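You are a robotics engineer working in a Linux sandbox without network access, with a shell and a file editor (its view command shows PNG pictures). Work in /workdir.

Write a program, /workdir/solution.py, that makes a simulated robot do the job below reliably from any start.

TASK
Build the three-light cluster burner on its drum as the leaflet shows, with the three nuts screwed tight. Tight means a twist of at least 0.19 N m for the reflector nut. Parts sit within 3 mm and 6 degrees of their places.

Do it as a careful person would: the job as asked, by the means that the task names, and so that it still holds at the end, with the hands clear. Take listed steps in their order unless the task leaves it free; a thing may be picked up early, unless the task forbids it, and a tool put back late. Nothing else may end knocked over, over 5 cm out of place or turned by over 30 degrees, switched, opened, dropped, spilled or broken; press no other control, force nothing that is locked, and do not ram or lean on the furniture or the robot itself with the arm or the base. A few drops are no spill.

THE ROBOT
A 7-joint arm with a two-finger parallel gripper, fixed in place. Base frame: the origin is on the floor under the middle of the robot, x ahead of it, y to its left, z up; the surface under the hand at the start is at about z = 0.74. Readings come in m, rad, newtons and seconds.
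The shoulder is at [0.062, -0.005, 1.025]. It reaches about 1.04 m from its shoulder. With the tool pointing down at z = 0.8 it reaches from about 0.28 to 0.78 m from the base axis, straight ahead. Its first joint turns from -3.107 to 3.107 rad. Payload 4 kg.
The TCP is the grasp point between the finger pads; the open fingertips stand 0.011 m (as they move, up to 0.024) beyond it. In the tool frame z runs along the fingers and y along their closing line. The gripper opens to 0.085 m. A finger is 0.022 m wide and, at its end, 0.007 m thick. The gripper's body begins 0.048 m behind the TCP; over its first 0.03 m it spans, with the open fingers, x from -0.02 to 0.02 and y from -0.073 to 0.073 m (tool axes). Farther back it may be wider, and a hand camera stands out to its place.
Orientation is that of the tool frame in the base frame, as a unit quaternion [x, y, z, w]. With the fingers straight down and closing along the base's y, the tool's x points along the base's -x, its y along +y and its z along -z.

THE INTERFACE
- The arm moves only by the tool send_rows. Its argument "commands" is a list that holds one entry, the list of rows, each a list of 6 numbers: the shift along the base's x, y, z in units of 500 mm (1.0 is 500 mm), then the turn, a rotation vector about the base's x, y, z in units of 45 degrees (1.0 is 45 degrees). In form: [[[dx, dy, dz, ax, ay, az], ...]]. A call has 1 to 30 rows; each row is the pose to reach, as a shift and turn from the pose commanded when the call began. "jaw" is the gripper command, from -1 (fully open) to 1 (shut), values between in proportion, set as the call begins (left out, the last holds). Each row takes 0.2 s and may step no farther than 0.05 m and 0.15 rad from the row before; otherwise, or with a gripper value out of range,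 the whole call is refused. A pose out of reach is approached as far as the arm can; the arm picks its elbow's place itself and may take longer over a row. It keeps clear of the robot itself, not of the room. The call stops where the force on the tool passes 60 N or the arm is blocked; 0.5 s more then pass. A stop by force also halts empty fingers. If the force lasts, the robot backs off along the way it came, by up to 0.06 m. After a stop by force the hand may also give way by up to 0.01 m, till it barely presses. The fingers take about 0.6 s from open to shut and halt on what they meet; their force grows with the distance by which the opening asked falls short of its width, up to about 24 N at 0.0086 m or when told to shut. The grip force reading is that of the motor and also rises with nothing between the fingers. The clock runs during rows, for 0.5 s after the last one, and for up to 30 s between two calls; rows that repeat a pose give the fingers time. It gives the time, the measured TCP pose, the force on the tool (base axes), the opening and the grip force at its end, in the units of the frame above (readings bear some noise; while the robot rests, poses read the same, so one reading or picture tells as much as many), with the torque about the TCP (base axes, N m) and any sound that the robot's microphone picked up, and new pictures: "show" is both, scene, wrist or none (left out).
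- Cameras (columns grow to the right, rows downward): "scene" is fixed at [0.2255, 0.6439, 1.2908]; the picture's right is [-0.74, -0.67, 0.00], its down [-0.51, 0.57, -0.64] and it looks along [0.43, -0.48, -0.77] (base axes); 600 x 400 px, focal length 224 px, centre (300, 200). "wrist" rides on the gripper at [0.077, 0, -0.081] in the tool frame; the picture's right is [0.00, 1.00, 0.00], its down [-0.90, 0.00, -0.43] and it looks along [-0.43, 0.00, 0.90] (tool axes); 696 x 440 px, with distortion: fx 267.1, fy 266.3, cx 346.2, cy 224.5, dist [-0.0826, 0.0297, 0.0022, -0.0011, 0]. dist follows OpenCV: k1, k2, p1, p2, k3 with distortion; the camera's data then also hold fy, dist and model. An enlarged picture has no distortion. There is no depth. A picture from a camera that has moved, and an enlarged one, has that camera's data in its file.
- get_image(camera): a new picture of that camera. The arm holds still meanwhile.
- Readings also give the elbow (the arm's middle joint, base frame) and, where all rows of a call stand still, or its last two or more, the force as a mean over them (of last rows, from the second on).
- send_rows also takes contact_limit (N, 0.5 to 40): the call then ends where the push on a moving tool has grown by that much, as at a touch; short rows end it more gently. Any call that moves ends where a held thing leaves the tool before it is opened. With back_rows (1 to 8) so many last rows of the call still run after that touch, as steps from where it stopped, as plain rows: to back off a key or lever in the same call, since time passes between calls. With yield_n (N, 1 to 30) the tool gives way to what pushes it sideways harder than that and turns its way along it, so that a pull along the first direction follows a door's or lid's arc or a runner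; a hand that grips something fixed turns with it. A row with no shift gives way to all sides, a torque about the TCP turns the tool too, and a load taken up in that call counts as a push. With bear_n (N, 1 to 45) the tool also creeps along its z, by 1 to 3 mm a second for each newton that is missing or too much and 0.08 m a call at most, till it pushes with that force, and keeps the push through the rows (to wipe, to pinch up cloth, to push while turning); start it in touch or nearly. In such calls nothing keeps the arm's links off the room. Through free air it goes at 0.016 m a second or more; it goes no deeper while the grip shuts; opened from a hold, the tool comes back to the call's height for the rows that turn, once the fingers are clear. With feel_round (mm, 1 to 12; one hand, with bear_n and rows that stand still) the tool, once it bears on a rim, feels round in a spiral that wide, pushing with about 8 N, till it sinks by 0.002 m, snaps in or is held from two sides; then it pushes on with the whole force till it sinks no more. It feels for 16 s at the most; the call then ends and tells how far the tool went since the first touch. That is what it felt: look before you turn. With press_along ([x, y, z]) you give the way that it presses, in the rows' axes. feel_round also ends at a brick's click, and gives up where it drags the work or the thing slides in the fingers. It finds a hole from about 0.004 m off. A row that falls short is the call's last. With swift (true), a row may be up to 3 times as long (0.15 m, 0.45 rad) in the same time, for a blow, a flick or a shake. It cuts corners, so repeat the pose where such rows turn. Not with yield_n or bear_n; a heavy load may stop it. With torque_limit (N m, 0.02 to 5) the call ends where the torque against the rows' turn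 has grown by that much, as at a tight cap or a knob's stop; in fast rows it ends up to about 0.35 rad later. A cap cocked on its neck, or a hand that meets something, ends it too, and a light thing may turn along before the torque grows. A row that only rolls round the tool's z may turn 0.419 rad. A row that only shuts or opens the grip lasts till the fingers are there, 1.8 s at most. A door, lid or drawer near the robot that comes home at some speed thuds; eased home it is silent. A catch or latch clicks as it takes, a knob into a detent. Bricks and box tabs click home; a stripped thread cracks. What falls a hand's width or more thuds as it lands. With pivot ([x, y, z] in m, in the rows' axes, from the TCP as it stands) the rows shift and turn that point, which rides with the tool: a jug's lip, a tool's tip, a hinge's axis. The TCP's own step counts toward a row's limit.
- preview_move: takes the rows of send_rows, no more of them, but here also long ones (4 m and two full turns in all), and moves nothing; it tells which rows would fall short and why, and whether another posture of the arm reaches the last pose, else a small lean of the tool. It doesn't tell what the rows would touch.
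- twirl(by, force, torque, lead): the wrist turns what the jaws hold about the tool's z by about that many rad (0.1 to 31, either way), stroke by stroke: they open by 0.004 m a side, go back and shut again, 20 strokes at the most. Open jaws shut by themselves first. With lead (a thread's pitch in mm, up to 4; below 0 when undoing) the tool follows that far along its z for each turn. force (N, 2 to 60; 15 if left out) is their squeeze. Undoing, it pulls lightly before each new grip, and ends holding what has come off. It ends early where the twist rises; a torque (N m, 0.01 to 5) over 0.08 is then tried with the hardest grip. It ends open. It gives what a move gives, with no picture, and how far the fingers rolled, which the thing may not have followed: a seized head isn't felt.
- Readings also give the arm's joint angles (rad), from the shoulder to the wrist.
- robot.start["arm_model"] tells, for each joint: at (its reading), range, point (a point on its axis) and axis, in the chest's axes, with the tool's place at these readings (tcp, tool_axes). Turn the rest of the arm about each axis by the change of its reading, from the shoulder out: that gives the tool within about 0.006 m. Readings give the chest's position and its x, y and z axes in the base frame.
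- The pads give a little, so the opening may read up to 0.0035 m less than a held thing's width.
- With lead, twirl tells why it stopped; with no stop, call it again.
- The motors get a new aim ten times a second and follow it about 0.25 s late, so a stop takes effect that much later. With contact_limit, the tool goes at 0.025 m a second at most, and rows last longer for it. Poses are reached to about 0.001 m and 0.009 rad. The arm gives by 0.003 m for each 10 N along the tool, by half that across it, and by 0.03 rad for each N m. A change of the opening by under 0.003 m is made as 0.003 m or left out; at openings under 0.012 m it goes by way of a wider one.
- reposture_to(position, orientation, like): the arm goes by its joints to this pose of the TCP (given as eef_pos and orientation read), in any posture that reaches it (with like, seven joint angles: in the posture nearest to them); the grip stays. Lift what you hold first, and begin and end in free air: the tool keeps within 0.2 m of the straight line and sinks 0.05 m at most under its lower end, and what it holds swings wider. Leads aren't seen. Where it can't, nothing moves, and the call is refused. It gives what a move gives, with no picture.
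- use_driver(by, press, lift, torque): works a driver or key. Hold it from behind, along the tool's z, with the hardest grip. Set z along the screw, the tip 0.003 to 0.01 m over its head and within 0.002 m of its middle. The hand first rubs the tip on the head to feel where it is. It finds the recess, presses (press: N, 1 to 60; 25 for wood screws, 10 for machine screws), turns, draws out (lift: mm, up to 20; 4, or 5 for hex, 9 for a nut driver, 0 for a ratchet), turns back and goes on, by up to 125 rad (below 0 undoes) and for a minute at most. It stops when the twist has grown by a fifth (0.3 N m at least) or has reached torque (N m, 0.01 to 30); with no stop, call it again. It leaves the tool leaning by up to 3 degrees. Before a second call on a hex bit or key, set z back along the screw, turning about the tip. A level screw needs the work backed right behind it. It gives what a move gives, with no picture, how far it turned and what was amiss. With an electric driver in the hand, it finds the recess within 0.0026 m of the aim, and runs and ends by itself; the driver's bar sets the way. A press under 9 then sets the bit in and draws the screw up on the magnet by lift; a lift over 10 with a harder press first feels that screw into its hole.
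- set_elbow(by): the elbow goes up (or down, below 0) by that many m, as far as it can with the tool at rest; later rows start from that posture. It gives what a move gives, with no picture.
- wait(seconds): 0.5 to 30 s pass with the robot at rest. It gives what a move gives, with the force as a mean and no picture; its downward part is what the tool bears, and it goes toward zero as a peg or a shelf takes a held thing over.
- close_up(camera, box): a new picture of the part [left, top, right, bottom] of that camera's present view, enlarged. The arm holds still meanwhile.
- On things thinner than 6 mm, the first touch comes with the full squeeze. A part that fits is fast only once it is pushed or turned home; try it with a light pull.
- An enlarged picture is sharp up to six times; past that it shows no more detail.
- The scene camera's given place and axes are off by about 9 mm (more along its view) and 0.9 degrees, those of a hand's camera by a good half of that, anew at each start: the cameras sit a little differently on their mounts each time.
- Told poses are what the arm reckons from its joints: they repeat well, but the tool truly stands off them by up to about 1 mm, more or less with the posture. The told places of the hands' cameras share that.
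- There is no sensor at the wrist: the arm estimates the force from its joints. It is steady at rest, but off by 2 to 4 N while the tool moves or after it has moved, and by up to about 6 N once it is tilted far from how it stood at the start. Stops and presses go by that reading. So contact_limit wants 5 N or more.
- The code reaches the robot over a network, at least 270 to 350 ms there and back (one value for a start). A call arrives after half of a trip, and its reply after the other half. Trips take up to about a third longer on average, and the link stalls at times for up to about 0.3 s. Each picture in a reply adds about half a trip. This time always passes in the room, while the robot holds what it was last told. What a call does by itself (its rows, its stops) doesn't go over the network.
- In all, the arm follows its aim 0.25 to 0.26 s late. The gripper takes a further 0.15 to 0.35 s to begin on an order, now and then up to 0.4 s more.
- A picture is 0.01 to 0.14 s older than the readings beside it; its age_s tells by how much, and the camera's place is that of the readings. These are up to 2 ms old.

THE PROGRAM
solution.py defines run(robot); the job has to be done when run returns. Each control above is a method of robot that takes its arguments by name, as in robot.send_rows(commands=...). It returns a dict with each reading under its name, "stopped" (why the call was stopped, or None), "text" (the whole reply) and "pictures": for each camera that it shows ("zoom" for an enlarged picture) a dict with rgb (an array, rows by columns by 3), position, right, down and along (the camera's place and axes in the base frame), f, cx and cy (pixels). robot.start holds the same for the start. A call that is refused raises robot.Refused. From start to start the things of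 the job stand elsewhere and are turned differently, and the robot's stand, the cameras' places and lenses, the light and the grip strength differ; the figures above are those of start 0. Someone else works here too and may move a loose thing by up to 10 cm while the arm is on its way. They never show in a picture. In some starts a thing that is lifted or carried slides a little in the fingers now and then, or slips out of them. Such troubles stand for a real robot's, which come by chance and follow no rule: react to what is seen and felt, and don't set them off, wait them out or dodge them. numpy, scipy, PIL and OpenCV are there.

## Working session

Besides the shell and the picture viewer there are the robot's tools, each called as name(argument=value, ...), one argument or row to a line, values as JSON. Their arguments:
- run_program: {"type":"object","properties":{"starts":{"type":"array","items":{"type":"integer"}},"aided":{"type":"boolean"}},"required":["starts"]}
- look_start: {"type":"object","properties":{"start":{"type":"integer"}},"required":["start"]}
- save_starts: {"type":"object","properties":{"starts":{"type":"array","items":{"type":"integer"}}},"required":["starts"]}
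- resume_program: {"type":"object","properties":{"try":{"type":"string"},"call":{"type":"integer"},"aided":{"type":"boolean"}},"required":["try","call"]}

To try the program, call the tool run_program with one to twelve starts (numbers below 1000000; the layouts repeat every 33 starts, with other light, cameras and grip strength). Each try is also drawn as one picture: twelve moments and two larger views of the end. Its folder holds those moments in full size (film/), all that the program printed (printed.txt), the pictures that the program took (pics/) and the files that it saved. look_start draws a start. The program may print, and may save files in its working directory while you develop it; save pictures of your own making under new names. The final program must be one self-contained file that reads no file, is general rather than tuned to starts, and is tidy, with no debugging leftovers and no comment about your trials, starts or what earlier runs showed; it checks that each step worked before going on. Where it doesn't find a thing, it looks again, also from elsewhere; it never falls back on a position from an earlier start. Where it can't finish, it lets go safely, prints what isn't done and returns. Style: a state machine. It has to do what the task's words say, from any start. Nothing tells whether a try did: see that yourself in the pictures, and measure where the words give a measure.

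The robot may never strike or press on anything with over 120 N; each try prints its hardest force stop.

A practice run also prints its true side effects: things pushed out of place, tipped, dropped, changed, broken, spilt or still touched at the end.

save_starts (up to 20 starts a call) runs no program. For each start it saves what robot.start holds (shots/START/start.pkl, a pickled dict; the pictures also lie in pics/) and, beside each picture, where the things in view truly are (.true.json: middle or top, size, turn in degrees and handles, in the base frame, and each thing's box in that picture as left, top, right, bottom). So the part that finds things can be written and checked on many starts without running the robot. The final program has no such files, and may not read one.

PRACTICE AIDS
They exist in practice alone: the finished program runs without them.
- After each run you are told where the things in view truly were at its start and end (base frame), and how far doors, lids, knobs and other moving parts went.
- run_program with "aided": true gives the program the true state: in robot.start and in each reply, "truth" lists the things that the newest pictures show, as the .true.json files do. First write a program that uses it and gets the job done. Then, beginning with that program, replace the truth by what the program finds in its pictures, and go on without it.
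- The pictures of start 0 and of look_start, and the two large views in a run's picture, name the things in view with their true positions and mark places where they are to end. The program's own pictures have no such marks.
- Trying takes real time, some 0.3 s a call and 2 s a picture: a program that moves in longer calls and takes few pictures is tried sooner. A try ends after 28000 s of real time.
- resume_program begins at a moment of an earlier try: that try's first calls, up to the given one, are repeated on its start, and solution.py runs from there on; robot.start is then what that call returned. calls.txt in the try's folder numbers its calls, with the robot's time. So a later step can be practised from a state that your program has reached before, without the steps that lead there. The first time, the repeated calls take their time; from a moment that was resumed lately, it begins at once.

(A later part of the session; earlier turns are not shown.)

View /workdir/tmp/ends_42_43.png

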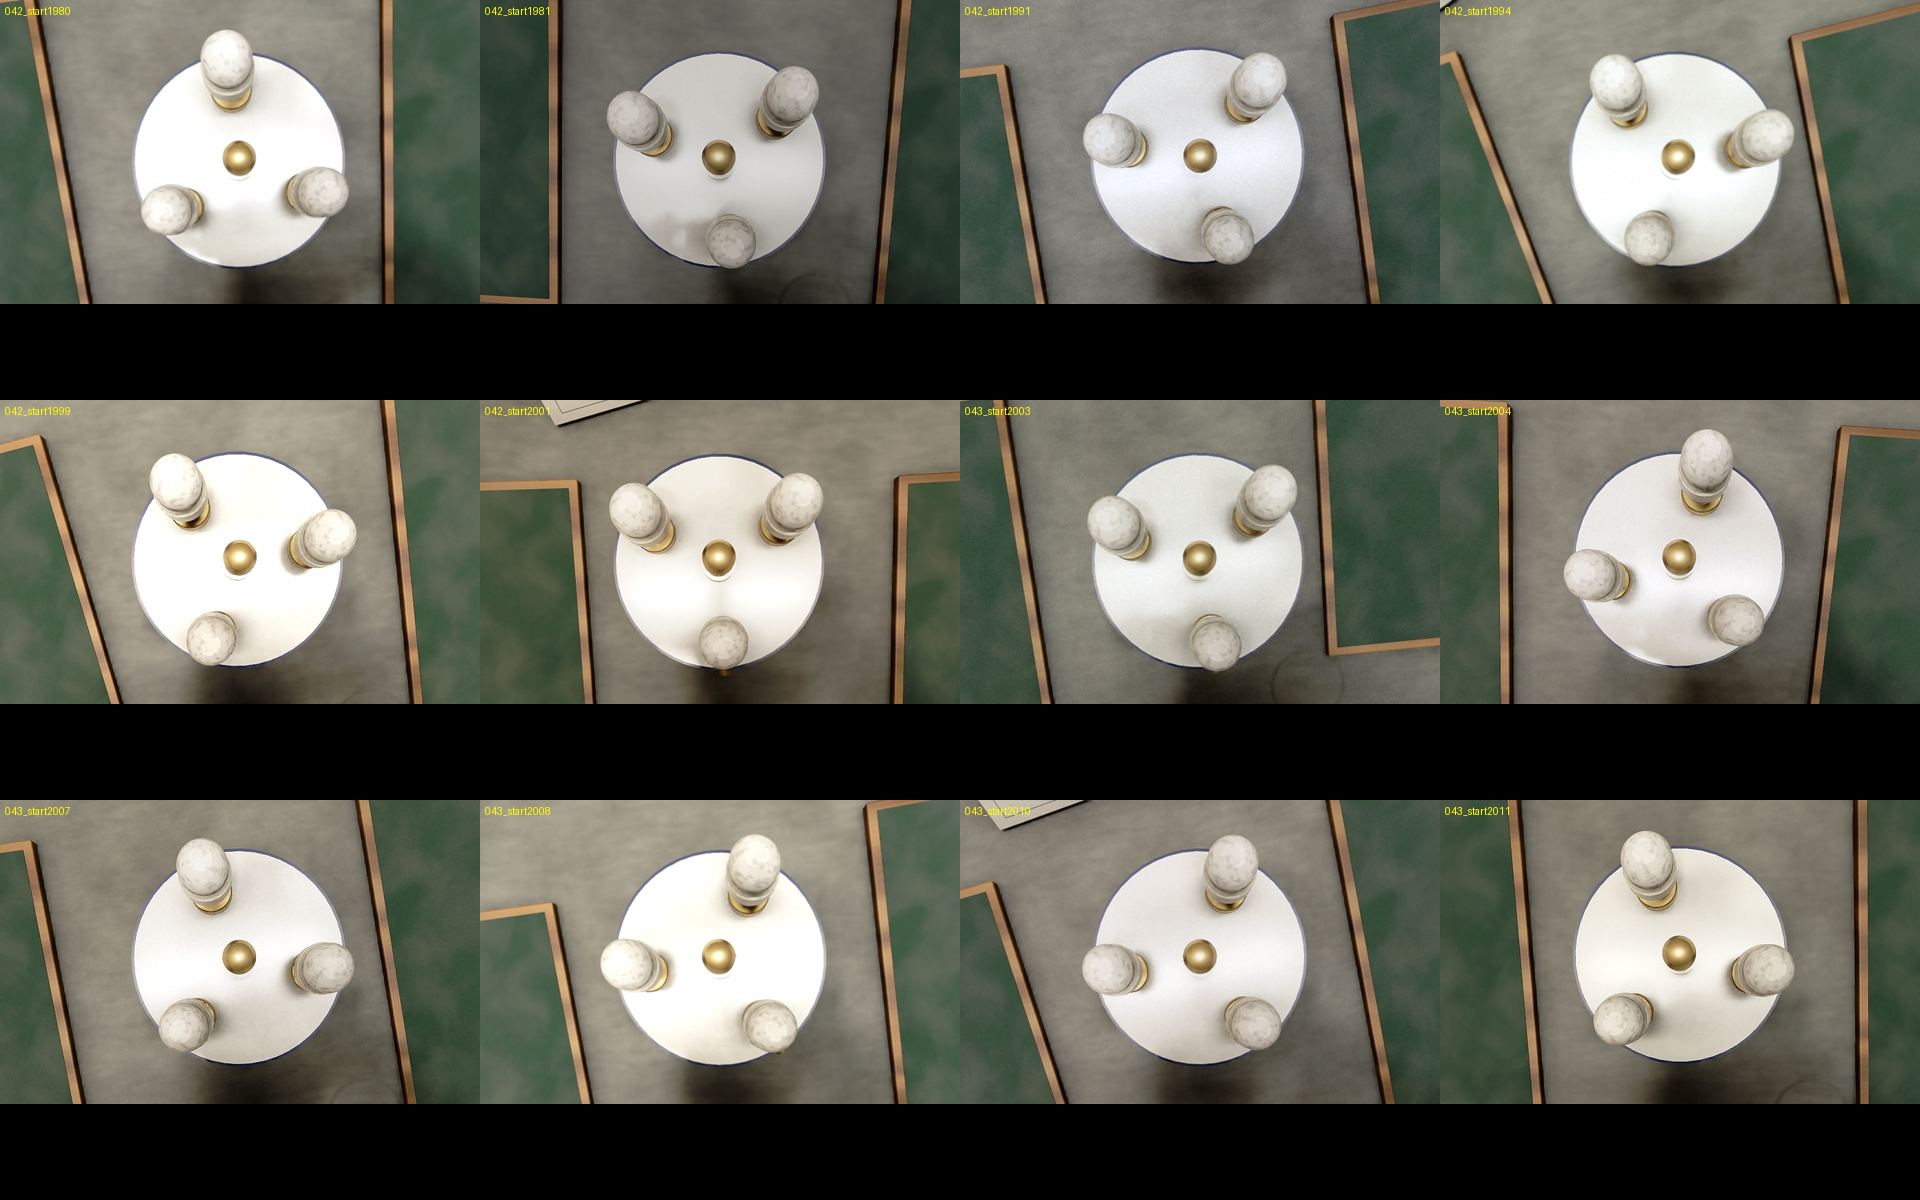

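```bash
cd /workdir && sed -n 1440,1816p solution.py
```

```text
        self.hand, self.planner = Hand(self.arm, self.world), Planner(self.arm, self.world)
        self.views, self.sweeps = [], 0
        self.seat = self.thing = self.grasp = self.goal = None
        self.last_place = None
        self.too_high = 0.0
        self.trouble = None

    def run(self):
        state = self.get_ready
        while state:
            try:
                state = state()
            except self.arm.robot.Refused as refusal:
                state = None if state == self.withdraw else self.fail(f"the robot refused a call ({refusal})")

    def fail(self, why):
        self.trouble = why
        return self.withdraw

    def retry(self, state, why):
        """Counts a setback against the seat in work, and goes on with the state unless there were too many."""
        print(f"{self.seat.kind.name}: {why}")
        self.seat.tries += 1
        return state if self.seat.tries <= TRIES else self.fail(why)

    # ---- finding the drum and the parts

    def get_ready(self):
        self.hand.untangle()
        return self.survey

    def survey(self):
        """Looks over the whole table, from other places each time."""
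        if self.sweeps == len(SWEEPS):
            return self.fail(f"no {self.seat.kind.name} was found" if self.seat else "the drum was not found")
        out, around, aside = SWEEPS[self.sweeps]
        origin = np.r_[self.arm.shoulder[:2], self.world.table + BOARD_HEIGHT]
        self.views = [self.hand.overlook(origin + (r + out) * heading(b + around), 0.155, aside) for r, b in TILES]
        self.sweeps += 1
        return self.take_stock if self.world.drum else self.find_drum

    def find_drum(self):
        """Tries the likeliest places from high up; the true drum then calibrates the camera from close by."""
        arm, world = self.arm, self.world
        for top in bright_discs(self.views, world.table + 0.034, 0.059):
            views = [self.hand.overlook(top, 0.1, aside) for aside in (0.0, 0.2)]
            mount, drum = calibrate(views, top - 0.034 * UP)
            if drum_rating(views, mount, drum) < 0.55:
                continue
            arm.mount, top = mount, drum.apply(0.04 * UP)
            for height, tilt, side in CLOSE_VIEWS:
                pose = arm.vantage(top, height, tilt, side)
                if pose and arm.move(pose):
                    views.append(arm.look(top, 0.08))
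            for reach in (0.006, 0.003, 0.0015, 0.001, 0.001):
                mount, drum = adjust(views, DRUM, mount, drum, reach)
            if drum_rating(views, mount, drum) > 0.55:
                arm.mount, world.drum, world.table = mount, drum, drum.p[2]
                self.views = [view.remounted(mount) for view in self.views]
                world.boards = find_boards(self.views, world.table)
                return self.take_stock
        return self.survey

    def take_stock(self):
        """Recognises the parts in the latest views; doubtful ones are looked at again from elsewhere."""
        world = self.world
        while self.views:
            Finder(self.views.pop(0), world).observe()
        for thing in sorted((t for t in world.loose if not t.sure), key=lambda t: -t.score):
            if thing in world.loose and world.missing():
                Finder(self.hand.overlook(thing.middle, 0.06, aside=0.16), world).observe()
        world.loose = [t for t in world.loose if t.sure]
        return self.survey if world.missing() and self.sweeps < 2 else self.choose

    def search(self):
        """Looks round the place where a part went missing."""
        self.views, self.sweeps = [self.hand.overlook(self.last_place, 0.16)], 0
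        return self.take_stock

    def track_burner(self, view, doubtful=None):
        """Measures the drum afresh in a close view, not trusting the doubtful seat. Tells whether it is there."""
        world = self.world
        trusted = replace(world, seats=[s for s in world.seats if s is not doubtful])
        screens = [(doubtful.kind.shape, world.seated(doubtful))] if doubtful else self.hand.load
        drum, score = locate_burner(view, trusted, world.drum, screens)
        if score > 0.33:
            world.drum = drum
        return score > 0.33

    def find_burner(self, then):
        """Looks from above for the drum, which is not where it was, and then goes on with the given state."""
        world = self.world
        height, radius = (0.034, 0.059) if world.wanted(REFLECTORS) else (0.058, 0.070)
        for aside in (0.0, 0.16):
            top = world.drum.apply(height * UP)
            view = self.hand.overlook(top, 0.19, aside)
            found = [locate_burner(view, world, Pose(place - height * UP, R @ world.drum.R), self.hand.load, 5 * MM)
                     for place in [top] + bright_discs([view], top[2], radius) for R in THIRD_OF_A_TURN[::3]]
            drum, score = max(found, key=lambda f: f[1])
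            if score > 0.45:
                world.drum = drum
                return self.retry(then, "the drum had to be found again")
        return self.fail("the drum was lost from sight")

    # ---- fetching a part

    def choose(self):
        """Picks the next seat, the farthest first, and the part for it; or a part that is in that one's way."""
        world, planner = self.world, self.planner
        waiting = [s for s in world.seats if not s.filled]
        if not waiting:
            return self.inspect
        self.seat = max((s for s in waiting if s.kind is waiting[0].kind),
                        key=lambda s: round(gap_xy(world.seated(s).p, self.arm.shoulder), 2))
        things = [t for t in world.loose if t.kind is self.seat.kind and t.sure]
        if not things:
            return self.survey
        plans = [(grasp, t) for t in things if (grasp := planner.choose(t, self.seat))]
        plans = plans or [(planner.choose(b), b) for t in things if (b := planner.blocker(t, self.seat))]
        if not plans:
            self.last_place = things[0].middle
            return self.retry(self.search, "it cannot be grasped where it is")
        self.grasp, self.thing = min(plans, key=lambda p: p[0].cost)
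        return self.approach

    def approach(self):
        """Hovers over the part and measures it, and its neighbours, from close by."""
        thing, world = self.thing, self.world
        self.last_place = thing.middle
        stand = self.arm.vantage(thing.middle, 0.13) if self.seat.tries % 2 else None
        if not self.hand.travel(stand or self.grasp.pose.shifted(HOVER * UP), self.grasp.opening):
            return self.retry(self.choose, "the hand did not get there")
        half = max(0.05, thing.shape.radius + 0.02, thing.shape.height * 0.7)
        Finder(self.arm.look(thing.middle, half), world).observe(wanted=thing)
        world.loose = [t for t in world.loose if t.sure]
        again = [t for t in world.loose if thing.is_like(t)]
        if not again:
            return self.retry(self.search if world.missing() else self.choose, "a part is not where it was")
        self.thing = again[0]
        self.grasp = self.planner.choose(self.thing, self.seat if thing.kind is self.seat.kind else None)
        return self.pick if self.grasp else self.retry(self.choose, "there is no room for the fingers")

    def pick(self):
        arm, hand, thing, grasp = self.arm, self.hand, self.thing, self.grasp
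        kind, fingers = thing.kind, grasp.pose.apply(hand_points(grasp.opening))
        top = columns(kind.shape, thing.pose)[:, 2].max() + 0.007 * thing.stands
        above = grasp.pose.shifted(np.clip(top + 0.003 - fingers[:, 2].min(), 0.012, HOVER) * UP)
        if not (hand.travel(grasp.pose.shifted(HOVER * UP), grasp.opening) and arm.settle(above)):
            return self.retry(self.choose, "the hand did not get there")
        if hand.lower(grasp.pose, step=0.004) > (0.004 if self.seat.tries < 2 else 0.009):
            hand.rise(HOVER)
            return self.retry(self.search, "the fingers met something")
        arm.grip(0.0)
        if not kind.width - 0.0045 < arm.opening < grasp.opening - 0.003:
            arm.grip(grasp.opening)
            hand.rise(HOVER)
            return self.retry(self.search, "the fingers did not close on the part")
        self.world.loose.remove(thing)
        if thing.shape is PILOT_IN_HOLDER:
            self.world.loose.append(Thing(HOLDERS, thing.pose, thing.level, sure=True))
        hand.kind, hand.held = kind, centred(kind, arm.pose.inverse() @ grasp.pose @ grasp.held)
        hand.rise(0.045)
        if hand.empty:
            return self.recover
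        return self.carry if kind is self.seat.kind else self.park

    def recover(self):
        """The part has left the fingers."""
        self.last_place = np.r_[self.arm.pose.p[:2], self.world.table]
        self.hand.let_go()
        self.hand.rise(0.02)
        return self.retry(self.search, "the fingers have lost the part")

    def measure_held(self, view):
        hand = self.hand
        held, score = locate_held(view, hand.kind, hand.held)
        if score < 0.5 and 180 in hand.kind.standing:
            upended, rival = locate_held(view, hand.kind, flipped(hand.kind, hand.held))
            held, score = (upended, rival) if rival > score + 0.1 else (held, score)
        if score > 0.3:
            hand.held = held

    def park(self):
        """Puts the part down on a free spot: to be gripped anew, or out of another's way."""
        arm, hand, kind = self.arm, self.hand, self.hand.kind
        half = max(0.035, kind.shape.height * 0.7, kind.shape.radius)
        self.measure_held(arm.look(hand.part.apply(kind.shape.height / 2 * UP), half))
        if not self.put_down():
            return self.recover if hand.empty else self.fail("there is no place to put a part down")
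        return self.retry(self.choose, f"a {kind.name} was put down for now")

    def put_down(self):
        arm, hand, world, kind = self.arm, self.hand, self.world, self.hand.kind
        pose = self.planner.parking(kind, hand.held) or self.grasp.undone(hand.held)
        above = pose.shifted((0.03 if kind is PILOTS else 0.014) * UP)
        if not (hand.travel(pose.shifted(HOVER * UP)) and arm.settle(above)):
            return False
        hand.lower(pose.shifted(-0.001 * UP))
        thing = world.left_at(kind, hand.part)
        world.loose = [t for t in world.loose if not (t.kind is HOLDERS and thing.shape is PILOT_IN_HOLDER)] + [thing]
        hand.let_go()
        hand.rise(HOVER)
        return True

    # ---- fitting a part

    def carry(self):
        """Brings the part near its seat and measures both in one picture, until they agree with the plan."""
        arm, hand, world, seat = self.arm, self.hand, self.world, self.seat
        kind = seat.kind
        self.goal = None
        for _ in range(4):
            before = self.goal
            self.goal = self.planner.seating(seat, hand.held, Obstacles(world), like=before)[1]
            if not self.goal:
                return self.park
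            if before and angle_between(before.axis, self.goal.axis) < 0.1 and gap_xy(before.p, self.goal.p) < 0.008:
                break
            back = np.cross(self.goal.R[:, 1], UP) * (0.05 if kind is REFLECTORS else 0.025)
            if not hand.travel(self.goal.shifted((kind.entry - kind.seat + 0.022) * UP + back)):
                return self.recover if hand.empty else self.retry(self.carry, "the hand did not get to the drum")
            middle = hand.part.apply(kind.shape.height / 2 * UP)
            entry = world.seated(seat).apply((kind.entry - kind.seat) * UP)
            half = {REFLECTORS: 0.09, PILOTS: 0.06}.get(kind, 0.045)
            view = arm.look(middle if kind is REFLECTORS else (middle + entry) / 2, half)
            self.measure_held(view)
            if not self.track_burner(view):
                return self.find_burner(self.carry)
        return self.insert

    def insert(self):
        """Lowers the part onto its post or into its hole, by touch."""
        arm, hand, seat = self.arm, self.hand, self.seat
        kind = seat.kind
        depth = kind.entry - kind.seat
        above = self.goal.shifted((depth + 0.005) * UP)
        arrived = arm.move(above.shifted(0.012 * UP), step=0.02) and arm.settle(above)
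        short = hand.lower(self.goal.shifted(-0.003 * UP)) - 0.003 if arrived else depth
        if arrived and short > depth - 0.004 and seat.tries and not hand.empty:
            arm.send([arm.aim] * 5, bear_n=8, feel_round=3, press_along=[0, 0, -1])
            short = hand.lower(Pose(np.r_[arm.pose.p[:2], self.goal.p[2] - 0.003], self.goal.R)) - 0.003
        slack = 0.011 if kind is NUTS else 0.0015
        if arrived and slack < short < depth - 0.0015 and not hand.empty:
            short = hand.lower(arm.aim.shifted(-(short + 0.005) * UP), step=0.001, limit=16) - 0.005
        if short > max(slack + 0.002, depth / 5) and not hand.empty:
            hand.rise(depth - short + 0.02)
            if not hand.empty:
                return self.retry(self.park if seat.tries % 4 == 3 else self.carry, "it did not go on")
        slipped = hand.empty
        hand.let_go()
        seat.filled, self.too_high = True, short
        seat.grip = self.world.seated(seat).inverse() @ self.goal
        return self.screw if kind is NUTS and not slipped else self.step_back

    def turning_pose(self):
        return self.planner.turning(self.seat, min(self.too_high, THREAD))

    def regrip_nut(self):
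        """Brings the open fingers round the nut again, from straight above."""
        arm, hand = self.arm, self.hand
        if not hand.travel(self.turning_pose().shifted(0.04 * UP), NUTS.width + 0.010):
            return self.retry(self.check, "the hand did not get to the drum")
        if not self.track_burner(arm.look(self.world.seated(self.seat).p, 0.045), self.seat):
            return self.find_burner(self.check)
        pose = self.turning_pose()
        if not arm.settle(pose.shifted(0.016 * UP)) or hand.lower(pose) > 0.004:
            return self.retry(self.step_back, "the fingers met something")
        return self.tighten

    def screw(self):
        """Goes on from where the nut was let go, if the hand stands well there."""
        arm, pose = self.arm, self.turning_pose()
        if arm.tangled or angle_between(arm.pose.axis, pose.axis) > 0.08 or abs(arm.pose.p[2] - pose.p[2]) > 0.006:
            self.hand.rise(0.02)
            return self.regrip_nut
        arm.settle(Pose(pose.p, swing(arm.pose.axis, pose.axis) @ arm.pose.R))
        return self.tighten

    def tighten(self):
        """Runs the nut down until the twist rises, then turns on with the hardest grip."""
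        arm, seat = self.arm, self.seat
        lowest, highest = (self.planner.turning(seat, height).p[2] for height in (0.0, THREAD))
        for by in (31, 31, 31, 8) if self.too_high > 0.002 else (8,):
            seat.tight, pace = arm.twirl(by=by, force=15, torque=TIGHT, lead=PITCH)
            down = seat.tight or pace < 2
            drift = arm.pose.p[2] - np.clip(arm.pose.p[2], lowest, lowest if down else highest)
            if abs(drift) > 0.001:
                self.hand.rise(-drift)
            if down:
                break
        if seat.tight or pace > 0.1:
            firm = arm.twirl(by=6, force=60, torque=FIRM)[0]
            seat.tight = seat.tight or firm or any(arm.twirl(by=1.5, force=60, torque=TIGHT)[0] for _ in range(2))
        return self.step_back

    def step_back(self):
        kind = self.seat.kind
        if self.arm.opening < kind.width + 0.004:
            self.arm.grip(kind.width + 0.008)
        self.hand.rise(min(kind.shape.height, 0.03) + 0.02)
        return self.check

    def check(self):
        """Sees whether the part sits on its seat, from a second place if it does not seem to."""
        arm, world, seat = self.arm, self.world, self.seat
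        kind, score = seat.kind, None
        middle = world.seated(seat).apply(0.7 * kind.shape.height * UP)
        for tilt in (0.0, 0.7):
            if tilt or np.linalg.norm(arm.pose.p - middle) > 0.1:
                self.hand.travel(arm.vantage(middle, 0.11, tilt), FULL_OPENING)
            view = arm.look(middle, kind.shape.radius + 0.03)
            if not self.track_burner(view, seat):
                continue
            self.too_high, score = height_on_seat(view, world, seat) or (0.0, 0.0)
            if score > 0.4 and self.too_high < (0.006 if kind is PILOTS else 0.002):
                self.sweeps = 0
                if kind is NUTS and not seat.tight and seat.tries < 2:
                    return self.retry(self.regrip_nut, "no twist was felt")
                return self.choose
        if score is None:
            return self.find_burner(self.check)
        if score < 0.3:
            self.too_high = 0.0
        if kind is NUTS and score > 0.3:
            return self.retry(self.regrip_nut, "it sits too high")
        return self.retry(self.retake, "it is not seen to be on its seat")

    def retake(self):
        """Takes off whatever sits badly on the seat, to fit it again."""
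        arm, hand, seat = self.arm, self.hand, self.seat
        kind, pose = seat.kind, (self.world.seated(seat) @ seat.grip).shifted(self.too_high * UP)
        if not hand.travel(pose.shifted(0.05 * UP), kind.width + 0.016):
            return self.retry(self.check, "the hand did not get to the drum")
        hand.lower(pose, step=0.004)
        arm.grip(0.0)
        hand.kind, hand.held = kind, centred(kind, seat.grip.inverse())
        clear = arm.aim.shifted((kind.entry - kind.seat + 0.015) * UP)
        if not hand.empty and not arm.move(clear, step=0.004, contact_limit=10) and not hand.empty:
            hand.let_go()
            return self.retry(self.step_back, "it does not come off")
        seat.filled = False
        return self.recover if hand.empty else self.carry

    # ---- the end

    def inspect(self):
        """Sees from two sides whether the parts that stand free are all still there."""
        arm, world = self.arm, self.world
        middle, views = world.drum.apply(0.1 * UP), []
        for side in (0.8, -0.8):
            if self.hand.travel(arm.vantage(middle, 0.12, 0.3, side), FULL_OPENING):
                views.append(arm.look(middle, 0.08))
        views = [view for view in views if self.track_burner(view)]
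        if not views:
            return self.find_burner(self.inspect)
        for seat in (s for s in world.seats if s.kind in (PILOTS, MANTLES)):
            scores = [found[1] for view in views if (found := height_on_seat(view, world, seat))]
            if scores and max(scores) < 0.3:
                self.seat = seat
                return self.retry(self.check, "it no longer seems to be on its seat")
        return self.withdraw

    def withdraw(self):
        if not self.hand.empty:
            self.put_down()
        self.hand.go_up()
        if self.trouble:
            left = ", ".join(f"{self.world.wanted(kind)} x {kind.name}" for kind in ORDER if self.world.wanted(kind))
            print(f"Stopped: {self.trouble}. Not fitted: {left or 'nothing, but the last part is not home'}.")
        elif not all(seat.tight for seat in self.world.seats if seat.kind is NUTS):
            print("The burner is built, but the twist of a nut could not be confirmed.")
        else:
            print("The burner is built.")


def run(robot):
    Job(robot).run()
```

```bash
cd /workdir && ls runs/043_start2003 && cut -c1-210 runs/043_start2003/calls.txt | sed -n 95,275p
```

```text
calls.txt
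film
film.png
pics
printed.txt
solution.py
95 240.6 s send_rows
96 242.0 s send_rows
97 249.0 s send_rows
98 250.2 s send_rows
99 252.1 s send_rows
100 252.4 s close_up
101 256.4 s send_rows
102 256.8 s close_up
103 263.0 s send_rows
104 264.6 s send_rows
105 266.1 s send_rows
106 267.6 s send_rows
107 270.2 s send_rows
108 271.6 s send_rows
109 273.6 s send_rows
110 277.2 s send_rows
111 277.5 s close_up
112 281.0 s send_rows
113 282.5 s send_rows
114 283.9 s send_rows
115 288.9 s send_rows
116 290.4 s send_rows
117 292.3 s send_rows
118 292.7 s close_up
119 296.8 s send_rows
120 297.1 s close_up
121 300.9 s send_rows
122 302.7 s send_rows
123 304.1 s send_rows
124 305.6 s send_rows
125 307.8 s send_rows
126 309.3 s send_rows
127 311.5 s send_rows
128 315.3 s send_rows
129 315.6 s close_up
130 318.3 s send_rows
131 319.8 s send_rows
132 321.2 s send_rows
133 322.6 s send_rows
134 326.4 s send_rows
135 327.9 s send_rows
136 329.3 s send_rows
137 330.7 s send_rows
138 332.2 s send_rows
139 395.2 s twirl
140 454.1 s twirl
141 455.6 s send_rows
142 521.6 s twirl
143 523.0 s send_rows
144 577.3 s twirl
145 578.8 s send_rows
146 612.2 s twirl
147 619.9 s twirl
148 642.9 s twirl
149 644.4 s send_rows
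150 646.3 s send_rows
151 646.6 s close_up
152 652.2 s send_rows
153 652.6 s close_up
154 656.5 s send_rows
155 656.8 s close_up
156 658.7 s send_rows
157 660.2 s send_rows
158 661.6 s send_rows
159 664.4 s send_rows
160 731.4 s twirl
161 732.9 s send_rows
162 769.5 s twirl
163 771.3 s send_rows
164 771.6 s close_up
165 776.9 s send_rows
166 779.5 s send_rows
167 787.8 s reposture_to
168 790.9 s send_rows
169 791.3 s close_up
170 797.9 s send_rows
171 799.8 s send_rows
172 802.0 s send_rows
173 803.5 s send_rows
174 805.5 s send_rows
175 809.6 s send_rows
176 810.0 s close_up
177 812.7 s send_rows
178 814.2 s send_rows
179 815.6 s send_rows
180 817.1 s send_rows
181 820.6 s send_rows
182 821.9 s send_rows
183 823.3 s send_rows
184 824.8 s send_rows
185 826.2 s send_rows
186 891.0 s twirl
187 892.4 s send_rows
188 951.9 s twirl
189 953.3 s send_rows
190 1005.2 s twirl
191 1006.6 s send_rows
192 1050.3 s twirl
193 1051.7 s send_rows
194 1085.8 s twirl
195 1094.6 s twirl
196 1117.9 s twirl
197 1119.8 s send_rows
198 1121.7 s send_rows
199 1122.1 s close_up
200 1127.9 s send_rows
201 1128.3 s close_up
202 1130.2 s send_rows
203 1131.6 s send_rows
204 1134.5 s send_rows
205 1151.7 s twirl
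206 1187.7 s twirl
207 1189.5 s send_rows
208 1190.0 s close_up
209 1193.5 s send_rows
210 1193.9 s close_up
211 1199.5 s send_rows
212 1201.3 s send_rows
213 1203.6 s send_rows
214 1205.0 s send_rows
215 1207.0 s send_rows
216 1210.9 s send_rows
217 1211.2 s close_up
218 1213.8 s send_rows
219 1215.2 s send_rows
220 1216.6 s send_rows
221 1218.1 s send_rows
222 1221.7 s send_rows
223 1223.1 s send_rows
224 1224.5 s send_rows
225 1226.0 s send_rows
226 1227.5 s send_rows
227 1291.3 s twirl
228 1351.3 s twirl
229 1352.8 s send_rows
230 1424.0 s twirl
231 1425.4 s send_rows
232 1427.8 s twirl
233 1429.4 s send_rows
234 1432.0 s send_rows
235 1433.8 s send_rows
236 1434.2 s close_up
237 1440.0 s send_rows
238 1440.4 s close_up
239 1443.4 s send_rows
240 1443.7 s close_up
241 1445.4 s send_rows
242 1446.8 s send_rows
243 1448.2 s send_rows
244 1451.3 s send_rows
245 1522.3 s twirl
246 1523.8 s send_rows
247 1560.8 s twirl
248 1562.7 s send_rows
249 1563.1 s close_up
250 1567.2 s send_rows
251 1567.6 s close_up
252 1572.9 s send_rows
253 1574.5 s send_rows
254 1577.5 s send_rows
255 1579.0 s send_rows
256 1581.0 s send_rows
257 1585.0 s send_rows
258 1585.3 s close_up
259 1587.8 s send_rows
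260 1589.2 s send_rows
261 1590.7 s send_rows
262 1592.2 s send_rows
263 1599.0 s send_rows
264 1600.8 s send_rows
265 1603.0 s send_rows
266 1605.1 s send_rows
267 1605.5 s close_up
268 1609.3 s send_rows
269 1609.8 s close_up
270 1614.8 s send_rows
271 1616.5 s send_rows
272 1618.0 s send_rows
273 1619.4 s send_rows
274 1622.7 s send_rows
275 1624.1 s send_rows
```

```bash
cd /workdir && grep -n "def twirl" -A22 solution.py; grep -n "^TIGHT\|^FIRM\|^PITCH\|^THREAD\|^TRIES" solution.py; ls runs/043_start2003/pics | tr '\n' ' '; echo; for s in 2004 2007 2008 2010; do echo "== $s"; ls runs/043_start$s/pics | grep png | tr '\n' ' '; echo; grep -v send_rows runs/043_start$s/calls.txt | head -60 | tr '\n' ';'; echo; done
```

```text
732:    def twirl(self, **options):
733-        """Turns what is between the fingers. Tells whether the twist rose to the torque, and the turn per stroke."""
734-        reply = self.note(self.robot.twirl(**options))
735-        return "twist" in (reply["stopped"] or ""), reply.get("fingers rolled", 0.0) / max(reply.get("strokes", 0), 1)
736-
737-    def reposture(self, pose):
738-        """Goes to the pose by the joints, with the elbow up."""
739-        posture = self.posture(pose)
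740-        try:
741-            self.note(self.robot.reposture_to(
742-                position=[float(x) for x in pose.p], like=None if posture is None else [float(x) for x in posture],
743-                orientation=[float(x) for x in Rotation.from_matrix(pose.R).as_quat()]))
744-        except self.robot.Refused:
745-            return False
746-        return np.linalg.norm(self.pose.p - pose.p) < 0.005
747-
748-    def vantage(self, point, height, tilt=0.25, side=0.0):
749-        """A pose this high over the point, from which it is seen clear of the fingers; near the tilt and side asked."""
750-        options = [(t, s) for t in np.arange(-0.5, 1.1, 0.05) for s in side + np.arange(-3, 4) * 0.2]
751-        for t, s in sorted(options, key=lambda o: abs(o[0] - tilt) + abs(o[1] - side)):
752-            camera = Pose(R=tool_axes(self.bearing(point) + s, t)) @ self.camera
753-            ray = camera.R @ [0, -0.22, 1]
754-            pose = Pose(point - camera.p + ray * (height + camera.p[2]) / ray[2], camera.R @ self.camera.R.T)
1340:THREAD = 0.008          # how far above its seat a nut comes to rest on the thread
1341:PITCH = 1.5             # mm
1342:TIGHT = 0.20            # N m, a little over the 0.19 that is asked for
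1343:FIRM = 0.35             # N m, aimed at last; the pads of a weak grip slip before it
1344:TRIES = 14
000_scene.json 000_scene.png 000_wrist.json 000_wrist.png 008_zoom.json 008_zoom.png 011_zoom.json 011_zoom.png 013_zoom.json 013_zoom.png 016_zoom.json 016_zoom.png 018_zoom.json 018_zoom.png 021_zoom.json 021_zoom.png 023_zoom.json 023_zoom.png 026_zoom.json 026_zoom.png 028_zoom.json 028_zoom.png 031_zoom.json 031_zoom.png 033_zoom.json 033_zoom.png 036_zoom.json 036_zoom.png 038_zoom.json 038_zoom.png 041_zoom.json 041_zoom.png 043_zoom.json 043_zoom.png 046_zoom.json 046_zoom.png 048_zoom.json 048_zoom.png 051_zoom.json 051_zoom.png 054_zoom.json 054_zoom.png 056_zoom.json 056_zoom.png 059_zoom.json 059_zoom.png 070_zoom.json 070_zoom.png 080_zoom.json 080_zoom.png 083_zoom.json 083_zoom.png 094_zoom.json 094_zoom.png 103_zoom.json 103_zoom.png 105_zoom.json 105_zoom.png 117_zoom.json 117_zoom.png 126_zoom.json 126_zoom.png 128_zoom.json 128_zoom.png 139_zoom.json 139_zoom.png 147_zoom.json 147_zoom.png 149_zoom.json 149_zoom.png 159_zoom.json 159_zoom.png 188_zoom.json 188_zoom.png 190_zoom.json 190_zoom.png 192_zoom.json 192_zoom.png 203_zoom.json 203_zoom.png 208_zoom.json 208_zoom.png 215_zoom.json 215_zoom.png 243_zoom.json 243_zoom.png 245_zoom.json 245_zoom.png 253_zoom.json 253_zoom.png 255_zoom.json 255_zoom.png 262_zoom.json 262_zoom.png 284_zoom.json 284_zoom.png 286_zoom.json 286_zoom.png 288_zoom.json 288_zoom.png 298_zoom.json 298_zoom.png 300_zoom.json 300_zoom.png 307_zoom.json 307_zoom.png 317_zoom.json 317_zoom.png 319_zoom.json 319_zoom.png 328_zoom.json 328_zoom.png 336_zoom.json 336_zoom.png 338_zoom.json 338_zoom.png 347_zoom.json 347_zoom.png 355_zoom.json 355_zoom.png 358_zoom.json 358_zoom.png 367_zoom.json 367_zoom.png 375_zoom.json 375_zoom.png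 377_zoom.json 377_zoom.png 386_zoom.json 386_zoom.png 394_zoom.json 394_zoom.png 396_zoom.json 396_zoom.png 398_zoom.json 398_zoom.png 408_zoom.json 408_zoom.png 416_zoom.json 416_zoom.png 418_zoom.json 418_zoom.png 427_zoom.json 427_zoom.png 435_zoom.json 435_zoom.png 437_zoom.json 437_zoom.png 439_zoom.json 439_zoom.png 441_zoom.json 441_zoom.png 
== 2004
000_scene.png 000_wrist.png 008_zoom.png 010_zoom.png 013_zoom.png 016_zoom.png 018_zoom.png 021_zoom.png 023_zoom.png 026_zoom.png 028_zoom.png 031_zoom.png 033_zoom.png 036_zoom.png 038_zoom.png 041_zoom.png 043_zoom.png 046_zoom.png 048_zoom.png 051_zoom.png 053_zoom.png 056_zoom.png 059_zoom.png 070_zoom.png 080_zoom.png 083_zoom.png 096_zoom.png 099_zoom.png 107_zoom.png 116_zoom.png 118_zoom.png 127_zoom.png 135_zoom.png 146_zoom.png 155_zoom.png 160_zoom.png 170_zoom.png 179_zoom.png 182_zoom.png 192_zoom.png 211_zoom.png 213_zoom.png 222_zoom.png 241_zoom.png 243_zoom.png 252_zoom.png 270_zoom.png 273_zoom.png 282_zoom.png 291_zoom.png 293_zoom.png 303_zoom.png 309_zoom.png 311_zoom.png 320_zoom.png 329_zoom.png 331_zoom.png 338_zoom.png 346_zoom.png 348_zoom.png 357_zoom.png 366_zoom.png 368_zoom.png 376_zoom.png 384_zoom.png 386_zoom.png 395_zoom.png 403_zoom.png 405_zoom.png 407_zoom.png 
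3 20.8 s reposture_to;5 23.6 s close_up;7 26.1 s close_up;9 28.8 s close_up;11 31.6 s close_up;13 34.3 s close_up;15 37.1 s close_up;17 40.1 s close_up;19 43.0 s close_up;21 46.1 s close_up;23 49.3 s close_up;25 52.5 s close_up;27 54.4 s close_up;29 57.5 s close_up;31 60.4 s close_up;33 63.0 s close_up;35 70.2 s close_up;37 74.2 s close_up;39 77.5 s close_up;41 80.8 s close_up;43 84.7 s close_up;45 119.7 s close_up;54 139.2 s close_up;62 156.7 s close_up;64 162.1 s close_up;75 184.3 s close_up;77 194.4 s close_up;84 208.8 s close_up;92 226.6 s close_up;94 231.2 s close_up;102 250.4 s close_up;109 267.6 s close_up;118 289.7 s close_up;126 307.1 s close_up;129 314.0 s reposture_to;131 317.8 s close_up;140 336.4 s close_up;148 353.2 s close_up;150 361.0 s close_up;159 381.2 s close_up;168 460.0 s twirl;169 532.2 s twirl;170 581.4 s twirl;172 622.0 s twirl;174 624.1 s close_up;176 630.3 s close_up;185 648.4 s close_up;195 728.2 s twirl;196 800.7 s twirl;197 840.4 s twirl;198 878.9 s twirl;200 881.1 s close_up;202 886.8 s close_up;211 905.5 s close_up;221 985.4 s twirl;222 1058.2 s twirl;223 1107.4 s twirl;224 1134.5 s twirl;226 1136.7 s close_up;229 1146.0 s close_up;
== 2007
000_scene.png 000_wrist.png 008_zoom.png 011_zoom.png 013_zoom.png 016_zoom.png 018_zoom.png 021_zoom.png 023_zoom.png 026_zoom.png 028_zoom.png 031_zoom.png 033_zoom.png 035_zoom.png 038_zoom.png 041_zoom.png 043_zoom.png 046_zoom.png 048_zoom.png 051_zoom.png 053_zoom.png 056_zoom.png 059_zoom.png 070_zoom.png 080_zoom.png 083_zoom.png 098_zoom.png 101_zoom.png 103_zoom.png 114_zoom.png 123_zoom.png 125_zoom.png 134_zoom.png 148_zoom.png 158_zoom.png 167_zoom.png 169_zoom.png 179_zoom.png 188_zoom.png 190_zoom.png 199_zoom.png 219_zoom.png 221_zoom.png 230_zoom.png 247_zoom.png 249_zoom.png 259_zoom.png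 277_zoom.png 279_zoom.png 288_zoom.png 296_zoom.png 298_zoom.png 308_zoom.png 316_zoom.png 318_zoom.png 327_zoom.png 335_zoom.png 337_zoom.png 347_zoom.png 355_zoom.png 357_zoom.png 366_zoom.png 373_zoom.png 375_zoom.png 383_zoom.png 389_zoom.png 391_zoom.png 398_zoom.png 399_zoom.png 412_zoom.png 420_zoom.png 428_zoom.png 430_zoom.png 432_zoom.png 
3 20.5 s reposture_to;5 23.2 s close_up;7 25.9 s close_up;9 28.5 s close_up;11 31.2 s close_up;13 33.9 s close_up;15 36.6 s close_up;17 39.4 s close_up;19 42.2 s close_up;21 45.3 s close_up;23 48.3 s close_up;25 51.4 s close_up;27 53.2 s close_up;29 56.1 s close_up;31 59.0 s close_up;33 61.5 s close_up;35 68.5 s close_up;37 72.4 s close_up;39 75.6 s close_up;41 78.8 s close_up;43 82.7 s close_up;45 117.6 s close_up;54 136.7 s close_up;62 154.3 s close_up;64 158.6 s close_up;77 184.7 s close_up;79 190.2 s close_up;81 194.7 s close_up;90 218.0 s close_up;98 235.7 s close_up;100 240.0 s close_up;108 262.2 s close_up;112 274.9 s reposture_to;120 294.7 s close_up;129 311.3 s close_up;137 328.9 s close_up;139 333.4 s close_up;148 359.6 s close_up;156 375.7 s close_up;158 381.6 s close_up;166 398.0 s close_up;176 477.1 s twirl;177 548.9 s twirl;178 598.2 s twirl;179 655.1 s twirl;181 657.2 s close_up;183 664.0 s close_up;192 683.8 s close_up;200 759.6 s twirl;201 832.2 s twirl;202 883.0 s twirl;203 915.1 s twirl;205 917.2 s close_up;207 921.6 s close_up;216 937.9 s close_up;226 1018.2 s twirl;227 1091.0 s twirl;228 1130.8 s twirl;229 1166.6 s twirl;231 1168.7 s close_up;
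== 2008
000_scene.png 000_wrist.png 006_zoom.png 009_zoom.png 011_zoom.png 014_zoom.png 016_zoom.png 019_zoom.png 021_zoom.png 024_zoom.png 026_zoom.png 029_zoom.png 031_zoom.png 034_zoom.png 036_zoom.png 039_zoom.png 041_zoom.png 044_zoom.png 046_zoom.png 049_zoom.png 051_zoom.png 054_zoom.png 057_zoom.png 068_zoom.png 078_zoom.png 081_zoom.png 092_zoom.png 101_zoom.png 103_zoom.png 113_zoom.png 124_zoom.png 133_zoom.png 142_zoom.png 144_zoom.png 154_zoom.png 162_zoom.png 164_zoom.png 174_zoom.png 195_zoom.png 197_zoom.png 206_zoom.png 226_zoom.png 228_zoom.png 237_zoom.png 255_zoom.png 258_zoom.png 267_zoom.png 276_zoom.png 279_zoom.png 288_zoom.png 294_zoom.png 296_zoom.png 305_zoom.png 314_zoom.png 316_zoom.png 325_zoom.png 333_zoom.png 335_zoom.png 345_zoom.png 353_zoom.png 355_zoom.png 364_zoom.png 372_zoom.png 375_zoom.png 384_zoom.png 391_zoom.png 393_zoom.png 395_zoom.png 
3 12.0 s reposture_to;5 14.8 s close_up;7 17.4 s close_up;9 20.2 s close_up;11 23.0 s close_up;13 25.8 s close_up;15 28.7 s close_up;17 31.7 s close_up;19 34.6 s close_up;21 37.8 s close_up;23 41.0 s close_up;25 44.2 s close_up;27 46.1 s close_up;29 49.1 s close_up;31 52.2 s close_up;33 54.9 s close_up;35 62.3 s close_up;37 66.2 s close_up;39 69.6 s close_up;41 73.0 s close_up;43 77.0 s close_up;45 111.5 s close_up;54 130.8 s close_up;62 148.2 s close_up;64 152.9 s close_up;73 172.9 s close_up;81 190.6 s close_up;83 195.1 s close_up;91 215.0 s close_up;100 240.2 s close_up;108 258.8 s close_up;116 276.4 s close_up;118 281.2 s close_up;127 302.4 s close_up;134 317.2 s close_up;136 321.5 s close_up;145 341.0 s close_up;155 421.0 s twirl;156 480.9 s twirl;157 544.2 s twirl;159 583.7 s twirl;161 585.9 s close_up;163 591.8 s close_up;172 613.1 s close_up;182 692.5 s twirl;183 764.4 s twirl;184 813.8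 s twirl;185 854.9 s twirl;187 857.1 s close_up;189 861.2 s close_up;198 878.3 s close_up;207 957.0 s twirl;208 1029.5 s twirl;209 1069.3 s twirl;211 1110.2 s twirl;213 1112.4 s close_up;216 1122.3 s close_up;225 1144.4 s close_up;234 1163.9 s close_up;236 1169.6 s close_up;
== 2010
000_scene.png 000_wrist.png 009_zoom.png 012_zoom.png 014_zoom.png 017_zoom.png 019_zoom.png 022_zoom.png 024_zoom.png 027_zoom.png 029_zoom.png 032_zoom.png 034_zoom.png 037_zoom.png 039_zoom.png 042_zoom.png 044_zoom.png 047_zoom.png 049_zoom.png 052_zoom.png 054_zoom.png 057_zoom.png 060_zoom.png 071_zoom.png 081_zoom.png 083_zoom.png 092_zoom.png 102_zoom.png 104_zoom.png 113_zoom.png 120_zoom.png 122_zoom.png 136_zoom.png 138_zoom.png 149_zoom.png 158_zoom.png 160_zoom.png 168_zoom.png 188_zoom.png 190_zoom.png 199_zoom.png 219_zoom.png 222_zoom.png 229_zoom.png 239_zoom.png 253_zoom.png 259_zoom.png 268_zoom.png 275_zoom.png 277_zoom.png 287_zoom.png 295_zoom.png 297_zoom.png 306_zoom.png 316_zoom.png 318_zoom.png 325_zoom.png 333_zoom.png 335_zoom.png 345_zoom.png 353_zoom.png 355_zoom.png 364_zoom.png 372_zoom.png 374_zoom.png 384_zoom.png 392_zoom.png 394_zoom.png 396_zoom.png 
4 22.0 s reposture_to;6 24.7 s close_up;8 27.3 s close_up;10 30.0 s close_up;12 32.6 s close_up;14 35.2 s close_up;16 37.9 s close_up;18 40.8 s close_up;20 43.6 s close_up;22 46.7 s close_up;24 49.8 s close_up;26 52.9 s close_up;28 54.9 s close_up;30 57.7 s close_up;32 60.8 s close_up;34 63.3 s close_up;36 70.5 s close_up;38 74.4 s close_up;40 77.6 s close_up;42 80.9 s close_up;44 84.7 s close_up;46 119.7 s close_up;55 139.3 s close_up;63 156.8 s close_up;65 161.2 s close_up;72 176.8 s close_up;80 194.5 s close_up;82 199.4 s close_up;89 216.3 s close_up;95 230.6 s close_up;97 234.7 s close_up;109 258.5 s close_up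;111 267.5 s close_up;120 285.8 s close_up;128 302.0 s close_up;130 306.0 s close_up;137 319.9 s close_up;147 399.8 s twirl;148 472.3 s twirl;149 521.5 s twirl;150 560.9 s twirl;152 563.0 s close_up;154 569.4 s close_up;163 585.8 s close_up;173 664.6 s twirl;174 736.7 s twirl;175 786.6 s twirl;177 826.1 s twirl;179 828.2 s close_up;181 836.0 s close_up;188 855.9 s close_up;197 873.3 s close_up;202 953.9 s twirl;203 1013.6 s twirl;204 1067.1 s twirl;206 1116.8 s twirl;208 1118.9 s close_up;211 1131.6 s reposture_to;213 1135.3 s close_up;222 1158.3 s close_up;
```

View /workdir/runs/043_start2010/film.png

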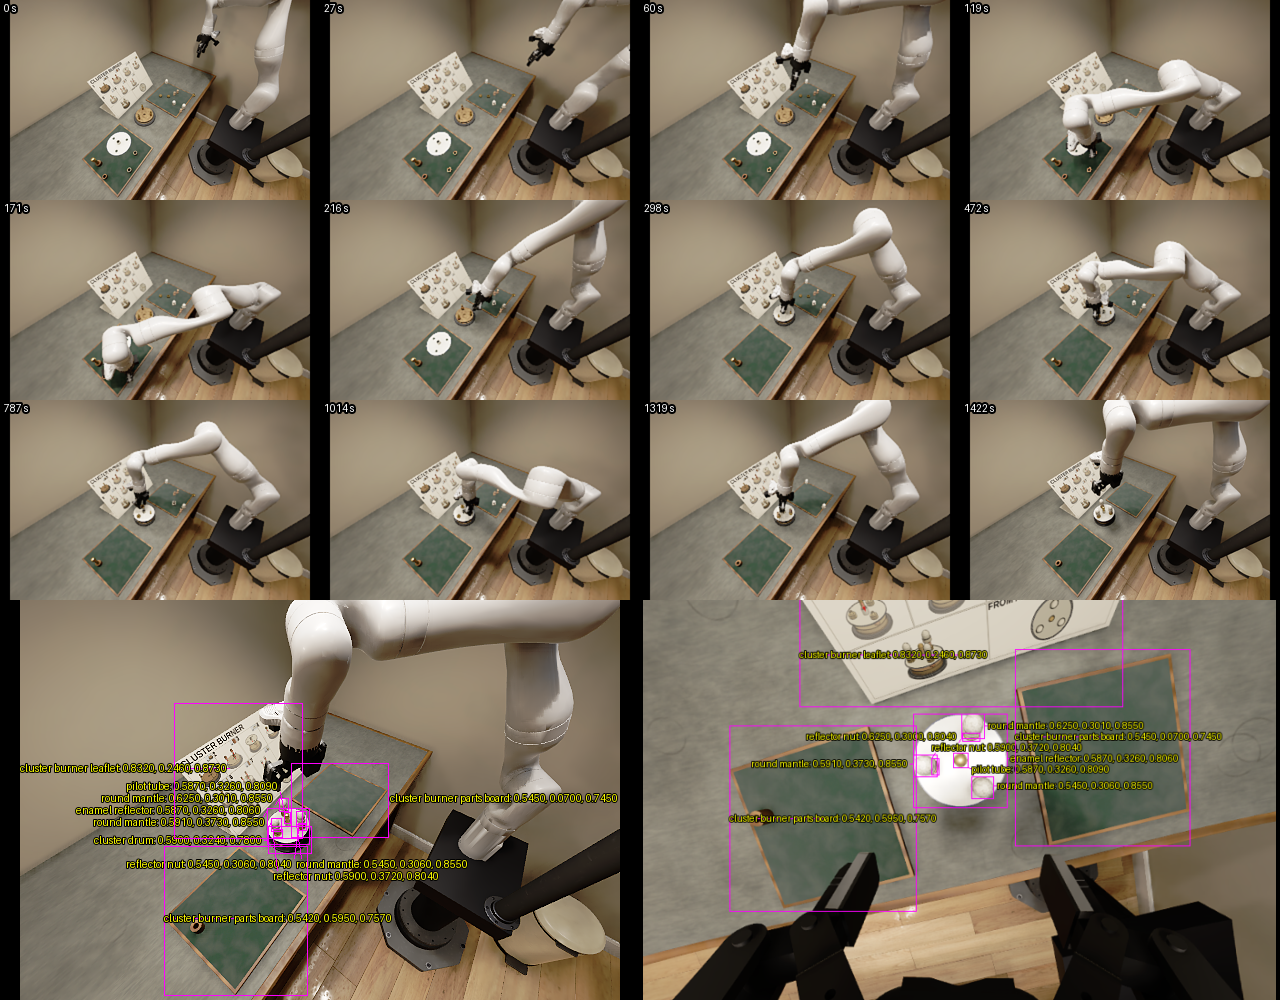

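```bash
cd /workdir && python3 - <<'E'
from PIL import Image, ImageDraw
def mont(rows,out):
    W,H=380,241
    n=max(len(r[1]) for r in rows)
    M=Image.new('RGB',(W*n,H*len(rows)))
    for j,(s,ns) in enumerate(rows):
        for i,k in enumerate(ns):
            im=Image.open(f'runs/043_start{s}/pics/{k:03d}_zoom.png').convert('RGB').resize((W,H))
            M.paste(im,(i*W,j*H)); ImageDraw.Draw(M).text((i*W+4,j*H+4),f'{s} #{k}',fill=(255,255,0))
    M.save(out)
mont([(2010,[122,136,138,149,158]),(2007,[83,98,101,103,114]),(2007,[125,134,148,158,167]),(2008,[103,113,124,133,142]),(2004,[83,96,99,107,116])],'tmp/setbacks_043a.png')
mont([(2003,[188,190,192,203]),(2003,[243,245,253,255]),(2003,[284,286,288,298])],'tmp/setbacks_043b.png')
E
```

```text
(no output)
```

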